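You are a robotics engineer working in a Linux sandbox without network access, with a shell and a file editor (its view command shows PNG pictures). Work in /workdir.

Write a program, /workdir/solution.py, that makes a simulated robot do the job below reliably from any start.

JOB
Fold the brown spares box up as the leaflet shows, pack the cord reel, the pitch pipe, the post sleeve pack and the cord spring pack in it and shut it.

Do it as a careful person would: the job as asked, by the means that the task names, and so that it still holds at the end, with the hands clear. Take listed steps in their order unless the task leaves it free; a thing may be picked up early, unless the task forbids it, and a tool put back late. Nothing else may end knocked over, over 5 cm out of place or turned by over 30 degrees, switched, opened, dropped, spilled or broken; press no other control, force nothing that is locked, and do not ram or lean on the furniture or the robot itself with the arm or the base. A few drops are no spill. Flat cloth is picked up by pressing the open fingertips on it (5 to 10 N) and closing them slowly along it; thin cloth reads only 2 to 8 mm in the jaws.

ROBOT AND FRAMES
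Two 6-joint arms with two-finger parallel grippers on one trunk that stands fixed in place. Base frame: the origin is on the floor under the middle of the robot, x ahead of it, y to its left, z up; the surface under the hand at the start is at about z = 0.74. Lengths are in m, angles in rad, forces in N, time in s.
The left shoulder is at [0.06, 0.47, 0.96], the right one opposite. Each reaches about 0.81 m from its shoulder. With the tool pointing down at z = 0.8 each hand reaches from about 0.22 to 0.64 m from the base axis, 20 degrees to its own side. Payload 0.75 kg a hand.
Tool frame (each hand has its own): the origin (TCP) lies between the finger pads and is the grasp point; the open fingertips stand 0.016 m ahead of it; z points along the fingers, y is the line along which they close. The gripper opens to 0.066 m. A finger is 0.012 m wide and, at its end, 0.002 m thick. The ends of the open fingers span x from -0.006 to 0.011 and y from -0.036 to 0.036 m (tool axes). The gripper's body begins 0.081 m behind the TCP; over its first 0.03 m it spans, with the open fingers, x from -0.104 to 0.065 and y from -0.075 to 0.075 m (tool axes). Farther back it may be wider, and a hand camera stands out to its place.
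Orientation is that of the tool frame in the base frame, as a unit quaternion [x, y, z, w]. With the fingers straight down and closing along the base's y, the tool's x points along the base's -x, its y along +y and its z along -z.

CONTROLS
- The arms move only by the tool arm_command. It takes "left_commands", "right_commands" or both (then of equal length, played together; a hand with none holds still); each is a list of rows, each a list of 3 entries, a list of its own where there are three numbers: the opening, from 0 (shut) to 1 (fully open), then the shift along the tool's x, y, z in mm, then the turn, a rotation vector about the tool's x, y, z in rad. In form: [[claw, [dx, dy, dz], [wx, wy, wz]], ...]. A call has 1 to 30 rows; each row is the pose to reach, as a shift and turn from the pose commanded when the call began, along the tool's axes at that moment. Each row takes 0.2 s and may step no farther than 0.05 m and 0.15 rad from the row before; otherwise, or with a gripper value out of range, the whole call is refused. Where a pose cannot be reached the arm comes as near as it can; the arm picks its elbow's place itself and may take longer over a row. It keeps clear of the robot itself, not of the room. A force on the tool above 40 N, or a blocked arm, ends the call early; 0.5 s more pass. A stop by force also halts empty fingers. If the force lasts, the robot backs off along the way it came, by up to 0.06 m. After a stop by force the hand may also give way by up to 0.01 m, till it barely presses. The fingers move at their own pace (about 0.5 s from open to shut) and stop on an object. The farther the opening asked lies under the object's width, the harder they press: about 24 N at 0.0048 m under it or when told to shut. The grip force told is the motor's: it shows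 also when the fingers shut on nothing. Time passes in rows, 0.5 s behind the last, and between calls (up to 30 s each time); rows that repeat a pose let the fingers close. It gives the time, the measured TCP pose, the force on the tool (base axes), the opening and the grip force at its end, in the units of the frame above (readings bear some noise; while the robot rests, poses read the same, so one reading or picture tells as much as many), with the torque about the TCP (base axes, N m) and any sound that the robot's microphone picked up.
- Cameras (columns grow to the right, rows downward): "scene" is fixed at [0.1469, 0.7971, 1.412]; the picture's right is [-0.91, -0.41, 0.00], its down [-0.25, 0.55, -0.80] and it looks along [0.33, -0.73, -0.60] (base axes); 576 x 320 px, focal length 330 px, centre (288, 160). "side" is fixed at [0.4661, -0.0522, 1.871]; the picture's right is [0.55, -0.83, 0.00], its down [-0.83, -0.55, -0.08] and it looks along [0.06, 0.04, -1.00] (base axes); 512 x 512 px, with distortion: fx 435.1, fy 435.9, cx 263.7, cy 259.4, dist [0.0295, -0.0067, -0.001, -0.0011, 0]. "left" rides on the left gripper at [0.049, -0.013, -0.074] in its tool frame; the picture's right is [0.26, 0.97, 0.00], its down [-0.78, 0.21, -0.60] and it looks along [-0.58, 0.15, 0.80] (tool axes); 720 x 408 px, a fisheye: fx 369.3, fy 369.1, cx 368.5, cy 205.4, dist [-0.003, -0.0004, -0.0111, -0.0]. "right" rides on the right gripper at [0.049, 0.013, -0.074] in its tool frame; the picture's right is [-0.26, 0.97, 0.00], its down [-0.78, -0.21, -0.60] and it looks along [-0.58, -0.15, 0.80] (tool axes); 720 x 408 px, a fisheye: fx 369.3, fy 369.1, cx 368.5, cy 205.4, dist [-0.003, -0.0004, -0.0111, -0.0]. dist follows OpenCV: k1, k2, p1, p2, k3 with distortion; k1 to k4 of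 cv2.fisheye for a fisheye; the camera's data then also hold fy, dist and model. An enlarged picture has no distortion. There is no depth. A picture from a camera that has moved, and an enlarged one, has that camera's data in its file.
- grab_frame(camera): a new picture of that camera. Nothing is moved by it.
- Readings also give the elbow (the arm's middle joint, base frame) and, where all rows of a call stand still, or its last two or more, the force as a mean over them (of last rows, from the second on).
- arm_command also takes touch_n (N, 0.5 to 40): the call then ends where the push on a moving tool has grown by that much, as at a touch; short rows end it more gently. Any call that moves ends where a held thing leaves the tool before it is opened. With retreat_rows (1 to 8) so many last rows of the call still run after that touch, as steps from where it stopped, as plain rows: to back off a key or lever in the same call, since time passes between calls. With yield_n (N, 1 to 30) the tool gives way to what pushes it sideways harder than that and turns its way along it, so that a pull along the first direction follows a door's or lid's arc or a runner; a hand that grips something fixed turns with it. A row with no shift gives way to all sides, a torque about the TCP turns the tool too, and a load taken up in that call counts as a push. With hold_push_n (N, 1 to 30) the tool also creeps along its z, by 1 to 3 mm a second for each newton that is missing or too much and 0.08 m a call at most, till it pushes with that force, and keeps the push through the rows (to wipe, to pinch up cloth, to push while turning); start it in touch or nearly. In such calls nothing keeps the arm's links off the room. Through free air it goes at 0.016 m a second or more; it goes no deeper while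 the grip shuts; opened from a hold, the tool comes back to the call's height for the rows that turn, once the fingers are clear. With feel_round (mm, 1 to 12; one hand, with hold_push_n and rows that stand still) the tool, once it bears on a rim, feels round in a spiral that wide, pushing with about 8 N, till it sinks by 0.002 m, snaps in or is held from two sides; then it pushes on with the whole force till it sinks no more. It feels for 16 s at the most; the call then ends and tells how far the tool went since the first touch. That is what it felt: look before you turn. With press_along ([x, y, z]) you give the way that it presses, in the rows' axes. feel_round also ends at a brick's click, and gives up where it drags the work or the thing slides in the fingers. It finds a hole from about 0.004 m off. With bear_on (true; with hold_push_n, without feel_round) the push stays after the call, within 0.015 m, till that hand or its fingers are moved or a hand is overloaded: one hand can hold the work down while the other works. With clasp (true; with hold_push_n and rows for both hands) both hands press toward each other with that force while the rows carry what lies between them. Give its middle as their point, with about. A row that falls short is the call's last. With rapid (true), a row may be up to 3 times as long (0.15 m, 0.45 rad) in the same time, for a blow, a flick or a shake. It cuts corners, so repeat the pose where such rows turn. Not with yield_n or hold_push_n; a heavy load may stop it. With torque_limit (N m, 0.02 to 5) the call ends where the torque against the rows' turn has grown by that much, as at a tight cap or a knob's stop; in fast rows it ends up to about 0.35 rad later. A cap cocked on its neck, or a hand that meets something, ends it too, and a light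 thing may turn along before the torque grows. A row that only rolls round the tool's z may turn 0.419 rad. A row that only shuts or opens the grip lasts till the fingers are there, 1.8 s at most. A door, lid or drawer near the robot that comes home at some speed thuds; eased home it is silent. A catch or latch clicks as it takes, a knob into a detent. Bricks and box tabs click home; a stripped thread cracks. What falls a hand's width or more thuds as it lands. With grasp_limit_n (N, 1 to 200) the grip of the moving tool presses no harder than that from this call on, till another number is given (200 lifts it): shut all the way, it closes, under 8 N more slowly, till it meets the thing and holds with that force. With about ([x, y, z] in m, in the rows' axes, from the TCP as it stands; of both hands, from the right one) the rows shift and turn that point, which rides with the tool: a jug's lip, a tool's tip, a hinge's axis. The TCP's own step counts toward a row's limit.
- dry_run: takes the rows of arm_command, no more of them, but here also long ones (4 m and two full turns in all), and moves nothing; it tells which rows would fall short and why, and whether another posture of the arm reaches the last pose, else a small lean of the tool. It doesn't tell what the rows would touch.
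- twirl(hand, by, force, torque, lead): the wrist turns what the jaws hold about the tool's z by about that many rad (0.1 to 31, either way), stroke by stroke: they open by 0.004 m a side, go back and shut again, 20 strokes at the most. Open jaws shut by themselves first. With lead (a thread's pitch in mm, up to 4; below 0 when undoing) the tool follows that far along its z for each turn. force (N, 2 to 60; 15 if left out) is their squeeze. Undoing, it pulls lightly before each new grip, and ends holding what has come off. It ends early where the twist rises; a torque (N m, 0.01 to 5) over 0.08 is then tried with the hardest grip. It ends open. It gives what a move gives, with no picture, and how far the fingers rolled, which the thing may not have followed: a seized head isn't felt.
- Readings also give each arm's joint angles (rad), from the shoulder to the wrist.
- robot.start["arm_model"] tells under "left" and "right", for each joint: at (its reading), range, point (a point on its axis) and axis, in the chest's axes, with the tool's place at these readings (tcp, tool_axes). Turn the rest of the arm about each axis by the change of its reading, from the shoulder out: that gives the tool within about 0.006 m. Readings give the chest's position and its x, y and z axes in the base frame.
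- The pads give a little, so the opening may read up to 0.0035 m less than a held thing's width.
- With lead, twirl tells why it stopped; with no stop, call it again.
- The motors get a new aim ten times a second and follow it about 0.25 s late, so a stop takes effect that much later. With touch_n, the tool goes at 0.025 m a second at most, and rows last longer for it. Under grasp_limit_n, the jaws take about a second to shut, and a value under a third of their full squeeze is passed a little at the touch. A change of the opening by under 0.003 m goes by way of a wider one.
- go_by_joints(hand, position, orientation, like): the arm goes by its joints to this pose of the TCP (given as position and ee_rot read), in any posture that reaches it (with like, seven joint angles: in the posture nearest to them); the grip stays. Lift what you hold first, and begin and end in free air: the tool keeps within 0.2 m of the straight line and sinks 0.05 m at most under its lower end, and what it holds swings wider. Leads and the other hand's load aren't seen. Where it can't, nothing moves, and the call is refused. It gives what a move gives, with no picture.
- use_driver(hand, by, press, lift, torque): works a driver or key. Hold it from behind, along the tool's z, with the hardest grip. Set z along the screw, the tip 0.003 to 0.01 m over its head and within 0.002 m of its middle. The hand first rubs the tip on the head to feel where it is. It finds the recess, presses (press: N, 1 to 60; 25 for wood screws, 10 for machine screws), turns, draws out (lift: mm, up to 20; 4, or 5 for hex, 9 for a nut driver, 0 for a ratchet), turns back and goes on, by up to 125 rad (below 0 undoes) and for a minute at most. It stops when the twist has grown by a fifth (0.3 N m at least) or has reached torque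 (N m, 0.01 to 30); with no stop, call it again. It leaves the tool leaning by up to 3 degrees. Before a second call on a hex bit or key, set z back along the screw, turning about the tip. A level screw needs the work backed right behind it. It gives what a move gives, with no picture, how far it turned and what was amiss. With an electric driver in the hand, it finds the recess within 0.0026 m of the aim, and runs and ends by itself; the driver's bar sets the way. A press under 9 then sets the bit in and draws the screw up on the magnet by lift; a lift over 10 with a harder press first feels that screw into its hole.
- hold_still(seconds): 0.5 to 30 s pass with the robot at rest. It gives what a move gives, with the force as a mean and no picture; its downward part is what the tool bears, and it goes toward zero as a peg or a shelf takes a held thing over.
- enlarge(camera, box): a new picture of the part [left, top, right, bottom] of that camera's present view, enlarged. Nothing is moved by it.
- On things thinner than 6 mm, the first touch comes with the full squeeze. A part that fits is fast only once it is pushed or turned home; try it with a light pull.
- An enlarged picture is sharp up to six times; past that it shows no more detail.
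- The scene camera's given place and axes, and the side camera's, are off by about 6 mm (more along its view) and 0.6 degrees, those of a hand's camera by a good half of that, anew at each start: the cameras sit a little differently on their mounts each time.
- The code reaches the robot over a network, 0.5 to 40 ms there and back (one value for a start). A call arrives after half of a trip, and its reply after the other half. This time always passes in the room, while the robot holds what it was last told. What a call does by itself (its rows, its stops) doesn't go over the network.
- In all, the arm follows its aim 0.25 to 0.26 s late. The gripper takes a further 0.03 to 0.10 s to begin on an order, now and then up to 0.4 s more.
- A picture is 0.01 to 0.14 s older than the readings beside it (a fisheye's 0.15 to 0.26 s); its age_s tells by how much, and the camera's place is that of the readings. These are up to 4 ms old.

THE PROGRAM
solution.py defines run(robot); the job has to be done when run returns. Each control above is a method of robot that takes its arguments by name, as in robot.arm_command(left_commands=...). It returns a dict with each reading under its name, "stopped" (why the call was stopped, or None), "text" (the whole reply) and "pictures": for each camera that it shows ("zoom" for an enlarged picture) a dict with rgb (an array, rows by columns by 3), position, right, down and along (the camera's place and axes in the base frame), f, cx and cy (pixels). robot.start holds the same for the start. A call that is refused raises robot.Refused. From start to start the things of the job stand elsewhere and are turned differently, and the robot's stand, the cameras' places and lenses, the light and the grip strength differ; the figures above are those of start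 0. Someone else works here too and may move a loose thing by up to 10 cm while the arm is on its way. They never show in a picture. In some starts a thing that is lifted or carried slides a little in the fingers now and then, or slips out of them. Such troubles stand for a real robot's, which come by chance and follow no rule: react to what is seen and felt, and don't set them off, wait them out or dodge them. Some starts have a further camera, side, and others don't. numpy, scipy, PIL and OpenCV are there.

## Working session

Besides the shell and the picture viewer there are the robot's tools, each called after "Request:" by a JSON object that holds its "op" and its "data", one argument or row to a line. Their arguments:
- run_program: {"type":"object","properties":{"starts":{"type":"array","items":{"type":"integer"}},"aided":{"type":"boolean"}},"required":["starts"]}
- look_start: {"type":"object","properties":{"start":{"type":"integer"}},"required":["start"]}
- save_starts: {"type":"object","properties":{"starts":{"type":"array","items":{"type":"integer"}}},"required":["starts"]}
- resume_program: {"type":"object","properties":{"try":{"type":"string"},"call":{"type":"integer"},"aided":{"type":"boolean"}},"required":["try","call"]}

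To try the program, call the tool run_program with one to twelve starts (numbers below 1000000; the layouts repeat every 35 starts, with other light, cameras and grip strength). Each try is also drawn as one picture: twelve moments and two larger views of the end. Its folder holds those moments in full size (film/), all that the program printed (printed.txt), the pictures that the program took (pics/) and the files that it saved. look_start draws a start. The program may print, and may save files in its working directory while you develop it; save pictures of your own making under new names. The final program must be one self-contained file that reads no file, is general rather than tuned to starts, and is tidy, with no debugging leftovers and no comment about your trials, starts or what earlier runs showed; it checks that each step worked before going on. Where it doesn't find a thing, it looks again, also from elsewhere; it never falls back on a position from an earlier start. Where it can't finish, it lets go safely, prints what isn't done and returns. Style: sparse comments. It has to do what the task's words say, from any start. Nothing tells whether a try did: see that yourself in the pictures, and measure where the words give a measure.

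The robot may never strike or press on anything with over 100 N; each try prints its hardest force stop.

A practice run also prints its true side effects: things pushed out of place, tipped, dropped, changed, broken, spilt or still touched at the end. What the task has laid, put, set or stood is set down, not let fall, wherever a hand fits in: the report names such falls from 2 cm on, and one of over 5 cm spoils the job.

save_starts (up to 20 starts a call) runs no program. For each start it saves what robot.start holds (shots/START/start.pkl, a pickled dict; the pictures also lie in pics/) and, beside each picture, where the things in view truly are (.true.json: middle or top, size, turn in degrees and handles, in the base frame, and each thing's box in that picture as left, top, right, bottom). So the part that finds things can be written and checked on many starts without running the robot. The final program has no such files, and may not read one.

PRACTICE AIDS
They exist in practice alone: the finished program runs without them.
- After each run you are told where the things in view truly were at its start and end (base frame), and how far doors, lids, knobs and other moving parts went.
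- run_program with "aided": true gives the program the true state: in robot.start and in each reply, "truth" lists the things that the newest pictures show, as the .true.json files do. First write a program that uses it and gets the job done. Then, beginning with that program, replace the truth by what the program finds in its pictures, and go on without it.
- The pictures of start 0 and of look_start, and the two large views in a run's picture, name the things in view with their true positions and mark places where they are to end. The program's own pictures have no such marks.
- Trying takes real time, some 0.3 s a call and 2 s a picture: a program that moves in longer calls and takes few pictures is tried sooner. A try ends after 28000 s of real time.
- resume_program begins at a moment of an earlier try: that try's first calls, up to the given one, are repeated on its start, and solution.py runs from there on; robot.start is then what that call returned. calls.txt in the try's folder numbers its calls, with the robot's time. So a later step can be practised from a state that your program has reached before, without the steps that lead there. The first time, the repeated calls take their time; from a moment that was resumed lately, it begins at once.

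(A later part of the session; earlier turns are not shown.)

```bash
cd /workdir; cat src/a_base.py src/b_arm.py
```

```text
import re
from copy import deepcopy
from functools import cached_property, partial
from itertools import product

import cv2
import numpy as np
from scipy.ndimage import map_coordinates
from scipy.spatial.distance import cdist
from scipy.spatial.transform import Rotation

A = np.array
MM = 1e-3
TABLE = 0.74
CARD = 0.003
X, Y, Z = np.eye(3)
rad = np.radians


class Failed(Exception):
    """A step that cannot go on as planned."""


class Stopped(Failed):
    """A move that the robot broke off."""


def unit(v):
    v = np.asarray(v, float)
    return v / np.linalg.norm(v)


def cross(a, b):
    return A([a[1] * b[2] - a[2] * b[1], a[2] * b[0] - a[0] * b[2], a[0] * b[1] - a[1] * b[0]])


def rot(v):
    return cv2.Rodrigues(np.asarray(v, float))[0]


def log_rot(R):
    return Rotation.from_matrix(R).as_rotvec()


def rot_y(a):
    c, s = np.cos(a), np.sin(a)
    return A([[c, 0, s], [0, 1, 0], [-s, 0, c]])


def rot_z(a):
    c, s = np.cos(a), np.sin(a)
    return A([[c, -s, 0], [s, c, 0], [0, 0, 1]])


def wrap(a):
    return (a + np.pi) % (2 * np.pi) - np.pi


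def bearing(way):
    return np.degrees(np.arctan2(way[1], way[0]))


def frame(z, y):
    z = unit(z)
    y = unit(np.asarray(y, float) - z * (z @ y))
    return np.column_stack([cross(y, z), y, z])


def leaning(heading, lean, roll=0.0):
    """Fingers lean towards a heading, from straight down (degrees)."""
    return rot_z(rad(heading)) @ rot_y(-rad(lean)) @ np.diag([-1.0, 1, -1]) @ rot_z(rad(roll))


# ---------------------------------------------------------------- arms

UPPER, FORE, HAND, ELBOW_BEND = 0.3059, 0.3, 0.1997, 0.1974
TIP = A([0.003, 0.0, 0.016])
Q_LOW = A([-3.0, -1.75, 0.45, -2.6, 0.2, -2.95])
Q_HIGH = A([3.0, 1.19, 3.0, 2.6, 2.15, 2.95])
STIFFNESS = A([150.0, 200.0, 200.0, 40.0, 60.0, 20.0])
PLAY = A([[2.3, 13, 7, 2, 1.5, 3], [-2.3, -19.5, -7, -2, -4, -3]]) * 1e-3
FULL_OPEN = 0.066
PLATFORM = A([0.18, 0, 0.833])
# fingers, rail, both cameras and wrist, as spans in mm from the fingertips
BLOCKS = [((-15, 15), (-45, 45), (-75, -30)), ((-25, 22), (-75, 75), (-130, -97)), ((-107, -55), (-22, 22), (-145, -105)),
          ((27, 62), (-30, 30), (-125, -88)), ((-28, 25), (-30, 30), (-235, -130))]
BODY = A([p for block in BLOCKS for p in product(*(np.linspace(a, b, 2 + (b - a) // 30) for a, b in block))]) * MM


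def off_platform(points):
    return np.hypot(*np.maximum(points - PLATFORM, 0).T[::2]).min()


class Arm:
    """Poses are those of the shut fingertips, corrected by the calibration."""

    def __init__(self, name):
        self.name = name
        self.side = 1 if name == 'left' else -1
        self.shoulder = A([0.06, 0.47 * self.side, 0.96])
        self.signs = A([-1, 1, 1, -1, 1, -1]) if name == 'left' else np.ones(6)
        self.errors = np.zeros(16)
        self.trim = np.zeros((2, 6))
        self.sight = True

    def chain(self, q):
        base = rot_z(q[0])
        elbow = self.shoulder + base @ rot_y(q[1] + ELBOW_BEND)[:, 2] * UPPER
        fore = base @ rot_y(q[1] + q[2])
        wrist = elbow + fore[:, 2] * FORE
        rolled = fore @ rot_z(q[3])
        R = rolled @ rot_y(q[4]) @ rot_z(q[5])
        points = [self.shoulder, self.shoulder, elbow, wrist, wrist, wrist]
        axes = [Z, base[:, 1], base[:, 1], fore[:, 2], rolled[:, 1], R[:, 2]]
        return wrist + R[:, 2] * HAND, R, points, axes

    def tip(self, q):
        p, R = self.chain(q)[:2]
        return p + R @ TIP, R

    def body(self, q):
        p, R = self.tip(q)
        return BODY @ R.T + p

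    def jacobian(self, q):
        p, R, points, axes = self.chain(q)
        p = p + R @ TIP
        return A([[*cross(a, p - o), *a] for o, a in zip(points, axes)]).T

    def solve(self, p, R):
        """Joints for a pose, with the wrist bent downward; None if there are none."""
        w = p - R @ (TIP + Z * HAND) - self.shoulder
        r = np.hypot(w[0], w[1])
        c = (r * r + w[2] ** 2 - UPPER ** 2 - FORE ** 2) / (2 * UPPER * FORE)
        if abs(c) > 1:
            return None
        bend = np.arccos(c)
        q0 = np.arctan2(w[1], w[0])
        q1 = np.arctan2(r, w[2]) - np.arctan2(FORE * np.sin(bend), UPPER + FORE * c) - ELBOW_BEND
        q2 = bend + ELBOW_BEND
        M = (rot_z(q0) @ rot_y(q1 + q2)).T @ R
        q = A([q0, q1, q2, np.arctan2(M[1, 2], M[0, 2]), np.arccos(min(M[2, 2], 1)), np.arctan2(M[2, 1], -M[2, 0])])
        return q if np.all(q > Q_LOW) and np.all(q < Q_HIGH) else None

    def easy(self, p, R):
        """Joints for a pose that keeps off the limits and off the robot's platform; else None."""
        q = self.solve(p, R)
        return q if q is not None and q[2] > 0.55 and abs(q[5]) < 2.8 and off_platform(self.body(q)) > 0.017 else None

    def joints_at(self, p, R, near):
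        q = near.copy()
        for _ in range(3):
            at, turn = self.tip(q)
            J = self.jacobian(q) * A([1, 1, 1, 0.2, 0.2, 0.2])[:, None]
            miss = np.r_[p - at, 0.2 * log_rot(R @ turn.T)]
            q += np.linalg.solve(J.T @ J + 1e-4 * np.eye(6), J.T @ miss)
        return q

    def load(self, q):
        _, R, points, axes = self.chain(q)
        elbow, wrist = points[2], points[3]
        masses = [(elbow, 0.8), ((elbow + wrist) / 2, 0.9), (wrist, 0.3), (wrist + R @ [-0.015, 0, 0.1], 0.7)]
        return A([sum(-9.81 * m * cross(at - points[j], Z) @ axes[j] for at, m in masses[first:])
                  for j, first in ((1, 0), (2, 1), (3, 3), (4, 3))]) - [7, 3.5, 0, 0]

    def offset(self, q, errors=None, load=None):
        errors = self.errors if errors is None else errors
        d = errors[:6].copy()
        d[1:5] += errors[6:10] * (self.load(q) if load is None else load)
        return d

    def read(self, reply):
        R = Rotation.from_quat(reply[self.name + '_ee_rot']).as_matrix()
        p = A(reply[self.name + '_position'])
        self.told = p, R
        near = A(reply[self.name + '_joint angles'])[[0, 1, 3, 4, 5, 6]] * self.signs
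        self.motors = self.joints_at(p + R @ TIP, R, near)
        self.width = reply[self.name + '_grip_width']
        self.squeeze = reply.get(self.name + '_finger_force', 0)
        self.felt = A(reply[self.name + '_contact_force'])

    @property
    def q(self):
        return self.motors + self.offset(self.motors)

    @property
    def pose(self):
        return self.tip(self.q)

    def rest_here(self):
        self.command, self.aim_q, self.aim = self.told, self.q, self.pose
        self.force, self.way = np.zeros(3), np.zeros(6)

    def correct(self, errors):
        self.aim_q = self.aim_q + self.offset(self.aim_q, errors) - self.offset(self.aim_q)
        self.aim, self.errors = self.tip(self.aim_q), errors

    def command_for(self, q, force):
        """Motor aim that brings the joints to q through friction, pressing with force."""
        step = q - self.aim_q
        self.way = np.clip(self.way + step / 0.002, -1, 1)
        self.aim_q = q
        up, down = PLAY + self.trim
        lead = (up + down) / 2 + self.way * (up - down) / 2
        press = self.jacobian(q)[:3].T @ force / STIFFNESS
        return self.chain(q - self.offset(q) + lead + press)[:2]


class Goal:
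    def __init__(self, p=None, R=None, grip=None, force=None):
        self.p, self.R, self.grip, self.force = p, R, grip, force


class Rig:
    def __init__(self, robot):
        self.robot, self.clicks = robot, 0
        self.errors = {name: np.zeros(len(spread)) for name, spread in SPREADS.items()}
        self.scene = View(robot.start['pictures']['scene'], 'scene', None, self.errors['scene'])
        self.left, self.right = self.arms = Arm('left'), Arm('right')
        for arm in self.arms:
            arm.read(robot.start)
            arm.grip = min(1.0, arm.width / FULL_OPEN)
            arm.rest_here()

    def call(self, name, **arguments):
        reply = getattr(self.robot, name)(**arguments)
        if 'left_position' in reply:
            for arm in self.arms:
                arm.read(reply)
        self.clicks += reply['text'].count('click')
        return reply

    def rows(self, paths, speed):
        """Cuts the straight pieces between goals into rows of equal number for all arms."""
        now = {a: (*a.aim, a.grip, a.force, a.aim_q) for a in paths}
        rows = {a: [] for a in paths}
        for k in range(max(map(len, paths.values()))):
            ends, n = {}, 1
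            for a, path in paths.items():
                g = path[k] if k < len(path) else Goal()
                given = (g.p, g.R, g.grip, g.force)
                p, R, grip, force = (old if new is None else new for old, new in zip(now[a], given))
                turn = log_rot(now[a][1].T @ R)
                ends[a] = A(p, float), turn, grip, A(force, float)
                way = np.linalg.norm(p - now[a][0]) + np.linalg.norm(force - now[a][3]) * MM
                n = max(n, way / (0.2 * speed), np.linalg.norm(turn) / min(0.13, 1.6 * speed))
            n = int(np.ceil(n))
            for a in paths:
                p0, R0, _, f0, _ = now[a]
                p, turn, grip, force = ends[a]
                for s in np.arange(1, n + 1) / n:
                    at, R = p0 + (p - p0) * s, R0 @ rot(turn * s)
                    q = a.solve(at, R)
                    if q is None:
                        raise Failed(f'the {a.name} hand does not reach {at.round(3)}')
                    now[a] = (at, R, grip, f0 + (force - f0) * s, q)
                    rows[a].append(now[a])
        return rows

    @staticmethod
    def small_steps(commands):
        steps = {a: [] for a in commands}
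        last = {a: a.command for a in commands}
        for row in zip(*commands.values()):
            new = dict(zip(commands, row))
            turns = {a: log_rot(last[a][1].T @ new[a][1]) for a in new}
            n = int(np.ceil(max(max(np.linalg.norm(new[a][0] - last[a][0]) / 0.049,
                                    np.linalg.norm(turns[a]) / 0.148, 0.1) for a in new)))
            for a, (p, _, grip) in new.items():
                steps[a] += [(last[a][0] + (p - last[a][0]) * s, last[a][1] @ rot(turns[a] * s), grip)
                             for s in np.arange(1, n + 1) / n]
            last = new
        return steps

    def play(self, rows, carrying=False, **options):
        """Card that gives way under a finger does not end the move."""
        commands = {a: [(*a.command_for(q, force), grip) for _, _, grip, force, q in rows[a]] for a in rows}
        for a in rows:
            p, R, a.grip, a.force, _ = rows[a][-1]
            a.aim = p, R
        for _ in range(40):
            commands = self.small_steps(commands)
            total = len(next(iter(commands.values())))
            if not total:
                break
            done = int(np.ceil(total / np.ceil(total / 22)))
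            arguments = {}
            for a, path in commands.items():
                p0, R0 = a.command
                arguments[a.name + '_commands'] = [[float(grip), (R0.T @ (p - p0) / MM).tolist(), log_rot(R0.T @ R).tolist()]
                                                   for p, R, grip in path[:done]]
                a.command = path[done - 1][:2]
            reply = self.call('arm_command', **arguments, **options)
            stopped = reply['stopped']
            if stopped and 'left the tool' in stopped and not carrying:
                done = int(re.search(r'in row (\d+)', reply['text']).group(1)) - 1
                for a in self.arms:
                    commands.setdefault(a, [(*a.command, a.grip)] * total)
                    a.command = a.told
            elif stopped or 'hand out of reach' in reply['text']:
                for a in self.arms:
                    a.rest_here()
                raise Stopped(stopped or 'a hand fell short')
            commands = {a: path[done:] for a, path in commands.items()}

    def move(self, paths, speed=0.15, wait=0, **options):
        rows = self.rows(paths, speed)
        for a in rows:
            rows[a] += rows[a][-1:] * wait
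        self.play(rows, **options)

    def go(self, arm, p=None, R=None, grip=None, force=None, **options):
        self.move({arm: [Goal(p, R, grip, force)]}, **options)

    def swing(self, goals, wait=0):
        """In free air: goes to the goals by the joints. One hand waits if the two would come close."""
        steps = {}
        for a, g in goals.items():
            q = a.solve(g.p, g.R)
            if q is None:
                raise Failed(f'the {a.name} hand does not reach {g.p.round(3)}')
            n = max(np.linalg.norm(g.p - a.aim[0]) / 0.045, np.abs(q - a.aim_q).max() / 0.12, 1)
            steps[a] = np.linspace(a.aim_q, q, int(np.ceil(n)) + 1)
            a.trim[:] = 0
        longest = max(map(len, steps.values()))

        def timed(late, delay):
            return {a: [s[np.clip(k - delay * (a is late), 0, len(s) - 1)] for k in range(1, longest + delay + wait)]
                    for a, s in steps.items()}

        def room(path):
            return min(0.04, *(cdist(*map(Arm.body, path, row)).min() for row in zip(*path.values())))

        path = timed(None, 0)
        if len(goals) > 1 and room(path) < 0.04:
            path = max([path] + [timed(a, delay) for delay in (longest // 2, longest) for a in goals], key=room)
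        grips = {a: a.grip if g.grip is None else g.grip for a, g in goals.items()}
        self.play({a: [(*a.tip(q), grips[a], np.zeros(3), q) for q in path[a]] for a in goals})

    def rise(self, *arms, height=0.1):
        low = [a for a in arms if a.aim[0][2] < TABLE + height - 0.01]
        if low:
            self.move({a: [Goal(force=np.zeros(3)), Goal(A([*a.aim[0][:2], TABLE + height]))] for a in low})

    def travel(self, goals, height=0.1):
        """Up, across and straight down to the goals."""
        self.rise(*goals, height=height)
        self.swing({a: Goal(A([*g.p[:2], max(g.p[2], TABLE + height)]), g.R, g.grip) for a, g in goals.items()})
        self.move({a: [Goal(g.p)] for a, g in goals.items()})

    def settle(self, *arms, within=0.0012):
        """In free air: takes out what friction has left between aim and pose."""
        for _ in range(3):
            off = [a for a in arms if np.linalg.norm(a.pose[0] - a.aim[0]) > within]
            if not off:
                break
            for a in off:
                miss = a.aim_q - a.q
                stuck = np.abs(miss) > 0.0012
                a.trim += A([a.way > 0.9, a.way < -0.9]) * stuck * miss * 0.8
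                a.way = np.where(stuck, np.sign(miss), a.way)
            self.move({a: [Goal()] for a in off}, wait=1)

    def make_up(self, arm, way, most=6):
        """Pushes on along way, by at most that many newtons, till the hand reads as far as it was aimed."""
        for _ in range(3):
            more = min(most, (arm.aim[0] - arm.pose[0]) @ way * 500)
            if more < 0.6:
                break
            most -= more
            self.go(arm, force=arm.force + way * more, speed=0.03, wait=1)

    def let_go(self, height):
        """Opens what is shut on something, rises, and sets the commanded poses anew."""
        moves = [{a: [Goal(grip=min(1, a.width / FULL_OPEN + 0.25), force=0 * Z)] * 3} for a in self.arms if a.width > 0.0012]
        moves += [{a: [Goal(A([*a.aim[0][:2], z]), force=0 * Z)]} for a in sorted(self.arms, key=lambda a: -a.aim[0][2])
                  for z in np.arange(a.aim[0][2] + 0.05, TABLE + height + 0.05, 0.05)]
        for move in moves:
            try:
                self.move(move, speed=0.1)
            except Failed:
                continue
        for a in self.arms:
            p, R = a.told
            try:
                self.call('go_by_joints', hand=a.name, position=p.tolist(), orientation=Rotation.from_matrix(R).as_quat().tolist(),
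                          like=np.insert(a.motors * a.signs, 2, 0).tolist())
            except self.robot.Refused:
                pass
            a.rest_here()
            a.command = p, R

    def look(self, arm):
        picture = self.call('grab_frame', camera=arm.name)['pictures'][arm.name]
        return View(picture, arm.name, arm, arm.errors)

    def overview(self, points):
        """The part of the scene camera's picture that holds the points, enlarged."""
        uv, size = self.scene.project(points), self.scene.card.shape[::-1]
        low, high = np.clip(uv.min(0), 0, A(size) - 40), np.clip(uv.max(0), 40, size)
        picture = self.call('enlarge', camera='scene', box=[int(v) for v in (*low, *high)])['pictures']['zoom']
        return View(picture, 'scene', None, self.errors['scene'])

    def look_from(self, goals):
        self.swing(goals, wait=2)
        return [self.look(a) for a in goals]

    def sees(self, box, arms):
        return misfit([self.look(a) for a in arms], box) < 0.06

    def holds(self, arm, least, most):
        return least < arm.width / MM < most


class Rehearsal(Rig):
    """Goes through moves without the robot; fails where an arm lacks reach or room."""

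    def __init__(self, rig):
        self.left, self.right = self.arms = deepcopy(rig.arms)
        self.clicks = rig.clicks

    def play(self, rows, **options):
        for a in rows:
            for *_, q in rows[a][::-2]:
                body = a.body(q)
                if off_platform(body) < 0.014 or np.max(body @ [1, 0, -0.45]) > 0.6 - 0.45 * TABLE:
                    raise Failed(f'the {a.name} hand has no room')
            p, R, a.grip, a.force, a.aim_q = rows[a][-1]
            a.aim = p, R

    def granted(self, *arguments, **options):
        return True

    settle = make_up = sees = holds = granted
```

```bash
cd /workdir; cat src/c_box.py src/d_view.py
```

```text
# ---------------------------------------------------------------- the box

def mirrored(half):
    return half + [(-x, y) for x, y in half[::-1]]


# parent, a point of the crease, the way out from it, and the outline, all in mm on the flat blank
PANELS = {
    'base': (None, None, None, mirrored([(96.5, -86.6), (96.5, 86.6)])),
    'front_wall': ('base', (0, -86.6), (0, -1), mirrored([(97.8, -137.5), (97.8, -86.6)])),
    'wall_top': ('front_wall', (0, -137.5), (0, -1), mirrored([(93.6, -144.3), (93.6, -137.5)])),
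    'inner_wall': ('wall_top', (0, -144.3), (0, -1), mirrored([
        (35.8, -193.3), (37.9, -196.1), (68.8, -196.1), (70.8, -193.3), (90.7, -193.3), (93.3, -144.3)])),
    'back_wall': ('base', (0, 86.6), (0, 1), mirrored([(96.5, 86.6), (96.2, 137.5)])),
    'lid': ('back_wall', (0, 137.5), (0, 1), mirrored([(92, 137.5), (92, 300.5)])),
    'flap': ('lid', (0, 300.5), (0, 1), mirrored([(86.6, 300.5), (75, 342.5)])),
}
SIDES = {1: 'far', -1: 'near'}
for _s, _name in SIDES.items():
    for _part, _parent, _crease, _out, _outline in (
            ('side', 'base', (96.5, 0), (1, 0), [(96.5, -83.3), (147.3, -83.3), (147.3, 83.3), (96.5, 83.3)]),
            ('front_ear', _name + '_side', (0, -83.3), (0, -1),
             [(99.7, -142.3), (135.4, -142.3), (145.3, -122.3), (145.3, -83.3), (99.7, -83.3)]),
            ('back_ear', _name + '_side', (0, 83.3), (0, 1),
             [(99.7, 83.3), (145.3, 83.3), (145.3, 121.5), (135.4, 141.2), (99.7, 141.2)]),
            ('wing', 'lid', (92, 0), (1, 0), [(92, 144), (100.1, 145.2), (109, 151.2), (117.2, 160.5), (126.1, 173.9),
                                              (134.5, 190.6), (134.5, 276.5), (92, 293.3)])):
        PANELS[f'{_name}_{_part}'] = (_parent, A(_crease) * [_s, 1], A(_out) * [_s, 1], (A(_outline) * [_s, 1])[::_s])
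INDEX = {name: k for k, name in enumerate(PANELS)}


def borders(step, phase):
    """Points along the borders of all panels: their panels, places and directions."""
    rows = []
    for k, (*_, outline) in enumerate(PANELS.values()):
        corners = A(outline, float)
        for a, b in zip(corners, np.roll(corners, -1, 0)):
            n = int(np.ceil(np.linalg.norm(b - a) / step - phase))
            rows += [(k, *(a + (b - a) * (i + phase) / n), 1.5, *unit(b - a), 0) for i in range(n)]
    rows = A(rows)
    return rows[:, 0].astype(int), rows[:, 1:4], rows[:, 4:]


CORNERS, EDGES = borders(50, 0), borders(6, 0.5)


class Box:
    """Box axes, in mm: x towards the side that starts far from the robot, y towards the lid, z up from the table.

    The state is x, y and yaw in the base frame, then the angle of each panel's crease in degrees."""

    def __init__(self, state, mirror=None):
        self.state = np.r_[state, np.zeros(3 + len(PANELS) - len(state))]
        self.pose = self.state[:3]
        self.mirror = mirror or (1 if np.cos(state[2]) > 0 else -1)

    def __getitem__(self, panel):
        return self.state[3 + INDEX[panel]]

    def changed(self, by):
        return Box(self.state + by, self.mirror)

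    def placed(self, pose):
        return Box(np.r_[pose, self.state[3:]], self.mirror)

    def bent(self, **angles):
        return Box([*self.pose, *(angles.get(name, self[name]) for name in PANELS)], self.mirror)

    def moved_to(self, x, y, turn):
        """At x, with y counted towards the front wall and the far side turned that way by turn."""
        yaw = (0 if self.mirror > 0 else np.pi) - self.mirror * rad(turn)
        return self.placed([x, -self.mirror * y, self.pose[2] + wrap(yaw - self.pose[2])])

    def along(self, x, y, z=0.0):
        return rot_z(self.pose[2]) @ [self.mirror * x, y, z]

    def at(self, x, y, z=0.0):
        return A([*self.pose[:2], TABLE]) + self.along(x, y, z) * MM

    def local(self, p):
        return (p - self.at(0, 0)) @ rot_z(self.pose[2]) * [self.mirror, 1, 1] / MM

    def leaning(self, heading, lean):
        return leaning(bearing(self.along(np.cos(rad(heading)), np.sin(rad(heading)))), lean)

    @cached_property
    def frames(self):
        """For each panel, the matrix and shift that take points of the flat blank to the base frame."""
        turns, shifts = [rot_z(self.pose[2]) * [self.mirror, 1, 1] * MM], [self.at(0, 0)]
        for name, (parent, crease, out, _) in list(PANELS.items())[1:]:
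            M, shift = turns[INDEX[parent]], shifts[INDEX[parent]]
            turn, crease = rot(A([out[1], -out[0], 0]) * rad(self[name])), A([*crease, 1.5])
            turns.append(M @ turn)
            shifts.append(shift + M @ (crease - turn @ crease))
        return A(turns), A(shifts)

    def points(self, panels, places):
        return np.einsum('...ij,...j->...i', self.frames[0][panels], places) + self.frames[1][panels]

    def on(self, panel, x, y, z=1.5):
        return self.points(INDEX[panel], A([x, y, z], float))

    def way(self, panel, x, y, z=0.0):
        return unit(self.frames[0][INDEX[panel]] @ [x, y, z])

    def outlines(self):
        return self.points(*CORNERS[:2])


def painted(outlines, shape):
    """The mask of all panels, from their outlines in pixels."""
    mask = np.zeros(shape, np.uint8)
    for corners in np.split(np.round(outlines * 16).astype(np.int32), np.flatnonzero(np.diff(CORNERS[0])) + 1):
        cv2.fillPoly(mask, [corners], 1, shift=4)
    return mask


# ---------------------------------------------------------------- seeing

COARSE = 3


class View:
    """A picture with its camera. Colours are counted from that of the green table."""

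    def __init__(self, picture, name, arm, errors):
        self.name, self.arm, self.data = name, arm, picture
        u, _, vt = np.linalg.svd(np.column_stack([picture['right'], picture['down'], picture['along']]))
        self.mount = A(picture['position'], float), u @ vt
        if arm is not None:
            self.motors, self.load = arm.motors.copy(), arm.load(arm.motors)
            p, R = arm.chain(self.motors)[:2]
            self.mount = R.T @ (self.mount[0] - p), R.T @ self.mount[1]
        self.place(errors)

        image = picture['rgb'].astype(np.float32)
        soft = cv2.GaussianBlur(image, (0, 0), 1.0) + 3
        warm, yellow, bright = np.log(soft[..., 0] / soft[..., 1]), np.log(soft[..., 1] / soft[..., 2]), soft.max(2)
        green = (warm < -0.14) & (yellow > 0.06) & (bright > 55)
        usual = [np.median(c[green]) for c in (warm, yellow, bright)] if green.mean() > 0.01 else [-0.25, 0.21, 130]
        self.warm, self.yellow, self.bright = warm - usual[0], yellow - usual[1], bright / usual[2]
        self.table = (self.warm < 0.13) & (np.abs(self.yellow) < 0.17) & (self.bright > 0.42) & (self.bright < 1.5)
        self.card = (self.warm > 0.27) & (self.warm < 0.75) & (self.yellow > 0.02) & (self.yellow < 0.45) & (self.bright > 0.5)
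        self.pale = (self.bright > 1.15) & (self.yellow < 0) & (self.warm < 0.33)
        self.plain, self.shade = self.table | (self.warm > 0.27), np.log(self.bright)
        self.tan = cv2.GaussianBlur(2 * image[..., 0] - image[..., 1] * np.exp(usual[0] + 0.2), (0, 0), 0.6) / usual[2]
        votes = self.card.astype(np.float32) - (self.table | self.pale)
        self.votes = cv2.resize(votes, None, fx=1 / COARSE, fy=1 / COARSE, interpolation=cv2.INTER_AREA)

    def pose_with(self, errors):
        if self.arm is None:
            return self.mount[0] + errors[:3], rot(errors[3:]) @ self.mount[1]
        p, R = self.arm.chain(self.motors + self.arm.offset(self.motors, errors, self.load))[:2]
        return p + R @ (self.mount[0] + errors[10:13]), R @ rot(errors[13:16]) @ self.mount[1]

    def place(self, errors):
        self.p, self.R = self.pose_with(errors)

    def project(self, points, pose=None):
        p, R = pose or (self.p, self.R)
        v, d = (points - p) @ R, self.data
        r = np.hypot(v[..., 0], v[..., 1]) + 1e-12
        t = np.minimum(np.arctan2(r, v[..., 2]), 1.35)
        scale = (t * np.polyval([*d['dist'][::-1], 1], t * t) if d.get('model') == 'fisheye' else np.tan(t)) / r
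        return np.stack([d['f'] * v[..., 0] * scale + d['cx'], d.get('fy', d['f']) * v[..., 1] * scale + d['cy']], -1)

    def covered(self, box):
        """The coarse votes under the box's silhouette: 1 for card, -1 for what is plainly something else."""
        mask = painted((self.project(box.outlines()) - (COARSE - 1) / 2) / COARSE, self.votes.shape)
        return self.votes[mask > 0]

    def pixel(self, p):
        return np.linalg.norm(p - self.p) / self.data['f']


def sample(image, uv, order=0):
    return map_coordinates(image, [uv[..., 1], uv[..., 0]], order=order)


def climb(score, x, steps, halvings):
    best = score(x)
    for _ in range(halvings):
        better = True
        while better:
            better = False
            for step in (*steps, *-steps):
                while (new := score(x + step)) > best:
                    best, x, better = new, x + step, True
        steps = steps / 2
    return x, best


def gauss_newton(residuals, x, spread, scale):
    """Robust fit; spread is the standard deviation of a zero-mean prior on x."""
    for _ in range(2):
        r = residuals(x)
        J = np.column_stack([(residuals(x + d) - r) / 1e-5 for d in np.eye(len(x)) * 1e-5])
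        w = 1 / (1 + (r / scale) ** 2) / scale ** 2
        x = x - np.linalg.solve(J.T @ (J * w[:, None]) + np.diag(1 / spread ** 2), J.T @ (w * r) + x / spread ** 2)
    return x


class Edges:
    """Where a view shows the step from card to table, sought across the expected silhouette."""

    def __init__(self, view, box, reach):
        panels, places, along = EDGES
        points = box.points(panels, places)
        sight = view.p - points
        facing = np.sum(box.frames[0][panels, :, 2] * sight, 1) / np.linalg.norm(sight, axis=1) / MM
        places = places + np.sign(facing)[:, None] * Z * 1.5
        uv, ahead, outside = (view.project(box.points(panels, places + d)) for d in (0, along, np.cross(along, Z)))
        n = (ahead - uv)[:, ::-1] * [1, -1] / (np.linalg.norm(ahead - uv, axis=1)[:, None] + 1e-9)
        n *= np.sign(np.sum(n * (outside - uv), 1))[:, None]
        mask = painted(view.project(box.outlines()), view.card.shape)
        free = np.flatnonzero((np.abs(facing) > 0.12) & (sample(mask, uv + 4 * n) + sample(mask, uv + 8 * n) == 0))

        s = np.arange(-reach - 8, reach + 8.1, 0.5)
        line = uv[free, None] + n[free, None] * s[None, :, None]
        card, table, tan = sample(view.card, line), sample(view.table, line), sample(view.tan, line, 1)
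        k = np.arange(16, len(s) - 16)
        drop = tan[:, k - 2] - tan[:, k + 2]
        likely = drop * (card[:, k - 6] & table[:, k + 14])
        best = likely.argmax(1)
        i = np.flatnonzero((likely.max(1) > 0.12) & (best > 0) & (best < len(k) - 1))
        a, b, c = (drop[i, best[i] + d] for d in (-1, 0, 1))
        shift = s[k][best[i]] + np.clip(0.25 * (a - c) / (a - 2 * b + c - 1e-9), -0.5, 0.5)
        i = free[i]
        self.view, self.panels, self.places, self.n = view, panels[i], places[i], n[i]
        self.uv = uv[i] + n[i] * shift[:, None]

    def misses(self, box, pose=None, shift=0):
        return np.sum((self.view.project(box.points(self.panels, self.places), pose) + shift - self.uv) * self.n, 1)


ARM_SPREAD = A([0.015] * 3 + [0.03] * 3 + [0.002, 0.003, 0.005, 0.005] + [0.003] * 3 + [0.007] * 3)
SPREADS = {'left': ARM_SPREAD, 'right': ARM_SPREAD, 'scene': A([0.008] * 3 + [0.01] * 3)}


def calibrate(views, box, errors, reaches):
    """Fits the flat blank's place and the errors of joints and cameras to its outline in all views."""
    spread = np.concatenate([[0.05, 0.05, 0.2], *SPREADS.values()])
    ends = np.cumsum([3, *map(len, SPREADS.values())])
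    part = {name: slice(a, b) for name, a, b in zip(SPREADS, ends, ends[1:])}
    x = np.concatenate([np.zeros(3), *(errors[name] for name in SPREADS)])

    def residuals(x):
        moved = box.placed(box.pose + x[:3])
        return np.concatenate([e.misses(moved, e.view.pose_with(x[part[e.view.name]])) for e in edges])

    for reach in reaches:
        edges = [Edges(v, box.placed(box.pose + x[:3]), reach) for v in views]
        x = gauss_newton(residuals, x, spread, max(1.0, reach / 5))
        for v in views:
            v.place(x[part[v.name]])
    return box.placed(box.pose + x[:3]), {name: x[part[name]] for name in SPREADS}, np.abs(residuals(x))


def past_fingers(views):
    """The pixels of a hand's camera that its open fingers leave free, from views of different places."""
    hidden = np.mean([~v.table & (v.bright < 0.6) for v in views], 0) > 0.8
    return cv2.dilate(hidden.astype(np.uint8), np.ones((9, 9))) == 0


def overlap(views, box):
    return sum(v.covered(box).sum() * ((v.p[2] - TABLE) / v.data['f']) ** 2 for v in views)


def misfit(views, box):
    """The share of the silhouette that shows the table rather than card."""
    votes = np.concatenate([v.covered(box) for v in views])
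    return (np.sum(votes < -0.9) + 20) / (np.sum(np.abs(votes) > 0.9) + 20)


def roughly(views, box, loose=()):
    """Moves the box and its loose creases till it covers the most card and the least table."""
    def score(b):
        if not all(-70 * ('ear' in name or name == 'flap') - 3 <= b[name] <= 125 for name in loose):
            return -np.inf
        return overlap(views, b) - 1e-6 * np.abs(b.state - expected)[3:].sum()

    expected, one = box.state, np.eye(len(box.state))
    steps = [one[0] * 0.012, one[1] * 0.012, one[2] * 0.05]
    box = box.changed(climb(lambda by: score(box.changed(by)), 0 * one[0], A(steps), 2)[0])
    for name in loose:
        k = 3 + INDEX[name]
        box = max([box] + [box.bent(**{name: a}) for a in range(-60, 121, 10)], key=score)
        steps += [one[k] * 8] + [(one[k] - one[3 + INDEX[child]]) * 8 for child in loose if PANELS[child][0] == name]
    return box.changed(climb(lambda by: score(box.changed(by)), 0 * one[0], A(steps), 3)[0])


def exactly(views, box, loose=()):
    """Fits the box to the edges; each view may sit a pixel off."""
    creases = [6.0 if name in loose else 1.0 if abs(box[name]) > 2 else 1e-3 for name in PANELS]
    spread, n = np.r_[0.01, 0.01, 0.05, creases, [0.6] * 2 * len(views)], len(box.state)
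    x = np.zeros(len(spread))

    def residuals(x):
        moved = box.changed(x[:n])
        return np.concatenate([e.misses(moved, shift=shift) for e, shift in zip(edges, x[n:].reshape(-1, 2))])

    for reach in 10, 6, 4:
        edges = [Edges(v, box.changed(x[:n]), reach) for v in views]
        x = gauss_newton(residuals, x, spread, max(1.0, reach / 4))
    return box.changed(x[:n] * [1, 1, 1, *(name in loose for name in PANELS)]), np.abs(residuals(x))


def contrast(views, box, name):
    """How plainly the views show a standing panel's free edges, also in front of other card."""
    panels, places, along = EDGES
    own = (panels == INDEX[name]) & ((places[:, :2] - PANELS[name][1]) @ PANELS[name][2] > 5)
    piece = np.r_[0, np.cumsum(np.abs(np.diff(along[own], axis=0)).sum(1) > 0.6)]
    points, ahead = (box.points(INDEX[name], places[own] + d) for d in (0, along[own]))
    total = 0
    for v in views:
        uv, pixel = v.project(points), v.pixel(points[0])
        n = (v.project(ahead) - uv)[:, ::-1] * [1, -1]
        length, r = np.linalg.norm(n, axis=1) + 1e-9, 1.5 + 0.0015 / pixel
        n /= length[:, None]
        clear = np.all([sample(v.plain, uv + n * s) for s in (r + 2, -r - 2)], 0)
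        weight = (points[:, 2] > TABLE + 0.008) * clear * length * pixel / MM
        for image in v.shade, v.warm:
            step = np.clip(sample(image, uv + n * r, 1) - sample(image, uv - n * r, 1), -0.4, 0.4)
            total += np.abs(np.bincount(piece, weight * step)).sum()
    return total


def plainest(views, box, name, expected):
    """The angle at which a panel's edges are best seen."""
    angles = np.arange(-70.0 if name.endswith('_ear') else 20.0, 126, 2)
    scores = A([contrast(views, box.bent(**{name: a}), name) for a in angles])
    return angles[np.argmax(scores / (1 + 0.4 * np.tanh(((angles - expected) / 30) ** 2)))]


CELL = 0.004
GRID = np.stack(np.meshgrid(np.arange(0.1, 0.9, CELL), np.arange(-0.76, 0.76, CELL), [TABLE], indexing='ij'), -1)[:, :, 0]


def from_above(views, shows, height=0.0):
    """Which cells of the table any view shows as asked."""
    return np.any([sample(shows(v), v.project(GRID + Z * height)) for v in views], 0)


def cells(points):
    return np.round((A(points) - GRID[0, 0])[..., 1::-1] / CELL).astype(np.int32)


def ring(inner, outer):
    r = np.hypot(*np.mgrid[-14:15, -14:15]) * CELL
    kernel = (r >= inner) & (r < outer)
    return lambda mask: cv2.filter2D(mask.astype(np.float32), -1, kernel / kernel.sum(), borderType=cv2.BORDER_CONSTANT)


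def find_box(views, box):
    """Looks for a box of this shape all over the table."""
    card = from_above(views, lambda v: v.card) & ~from_above(views, lambda v: v.table | v.pale)
    card = cv2.blur((card & (GRID[..., 0] < 0.7)).astype(np.float32), (51, 51))
    middle = GRID[card >= 0.9 * card.max()].mean(0)
    tries = [Box(np.r_[0, 0, yaw, box.state[3:]]) for yaw in rad(np.arange(5, 360, 20))]
    tries = [b.placed([*(middle - b.outlines().mean(0))[:2], b.pose[2]]) for b in tries]
    score = partial(overlap, views)
    tries = [roughly(views, b) for mirror in (1, -1) for b in sorted((b for b in tries if b.mirror == mirror), key=score)[-2:]]
    return max(tries, key=score)


class Item:
    def __init__(self, name, size, colour):
        self.name, self.size, self.colour = name, A(size) * MM, colour
        self.round = size[0] == size[1]
        self.p, self.yaw, self.packed = None, 0.0, False

    def corners(self, x, y, yaw):
        turns = np.arange(20) * np.pi / 10
        outline = np.c_[np.cos(turns), np.sin(turns)] if self.round else A([[1, 1], [-1, 1], [-1, -1], [1, -1]])
        return A([[(*corner, z) for corner in outline / 2] for z in (0.1, 1)]) * self.size @ rot_z(yaw).T + [x, y, TABLE]

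    def votes(self, view):
        """For each pixel, 1 where it may show the thing, -1 where it shows something else, else 0."""
        other = np.any([view.table, view.card] + [COLOURS[c](view) for c in COLOURS if c not in (self.colour, 'black')], 0)
        if view.arm is None and self.colour == 'black':
            return -1.0 * other
        votes = np.where(COLOURS[self.colour](view), 1.0, np.where(other, -1.0, view.pale * 0.5))
        return votes * view.arm.sight if view.arm else votes

    def find(self, views):
        """Looks for its colour with something else all round, then fits its shape."""
        radius, score, votes = self.size[0] / 2, 0, [self.votes(v) for v in views]
        for v, vote in zip(views, votes):
            vote = sample(vote, v.project(GRID + Z * self.size[2]))
            inside = ring(0, radius * 0.85)
            share, around = inside(vote), ring(radius + 0.008, radius + 0.02)(vote < 0)
            own = np.minimum(1, inside(vote == 1) / (0.6 if self.round else 0.2))
            score += np.where(share > 0, share * own * around ** 2, share / 4)
        self.score = score.max()
        if score.max() < 0.2:
            return False
        p = GRID[np.unravel_index(score.argmax(), score.shape)]
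        patches = []
        for v, vote in zip(views, votes):
            u, w = v.project(p + Z * self.size[2]).astype(int)
            half = int(0.07 / v.pixel(p))
            if 0 < u < vote.shape[1] and 0 < w < vote.shape[0]:
                part = np.s_[max(w - half, 0):w + half, max(u - half, 0):u + half]
                patches.append((v, vote[part], [part[1].start, part[0].start]))

        def covered(x):
            total, corners = 0, self.corners(*x)
            for v, votes, origin in patches:
                uv = np.round((v.project(corners) - origin) * 16).astype(np.int32)
                for outline in cv2.convexHull(uv.reshape(-1, 2)), uv[1]:
                    total += np.sum(votes * cv2.fillConvexPoly(np.zeros(votes.shape, np.uint8), outline, 1, shift=4))
            return total

        seeds = [A([*p[:2], yaw]) for yaw in ([0] if self.round else rad(np.arange(0, 180, 20)))]
        steps = np.diag([0.004, 0.004, 0.14])[:3 - self.round]
        x = climb(covered, max(seeds, key=covered), steps, 4)[0]
        self.p, self.yaw = A([*x[:2], TABLE]), x[2]
        return True


COLOURS = {
    'black': lambda v: (v.bright < 1.15) & (v.warm > 0.1) & (v.warm < 0.4) & (np.abs(v.yellow + 0.18) < 0.2) & ~v.table,
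    'red': lambda v: (v.warm > 0.8) | (v.warm > 0.45) & (v.yellow < -0.05),
    'yellow': lambda v: (v.yellow > 0.45) & (v.warm > 0.15) & (v.warm < 0.6) & (v.bright > 0.6),
    'blue': lambda v: (v.yellow < -0.4) & (v.warm < 0.1) & (v.bright > 0.45),
}
ITEMS = [('cord reel', (50, 50, 22), 'black'), ('pitch pipe', (53, 53, 18), 'red'),
         ('post sleeve pack', (70, 42, 20), 'yellow'), ('cord spring pack', (62, 36, 18), 'blue')]
```

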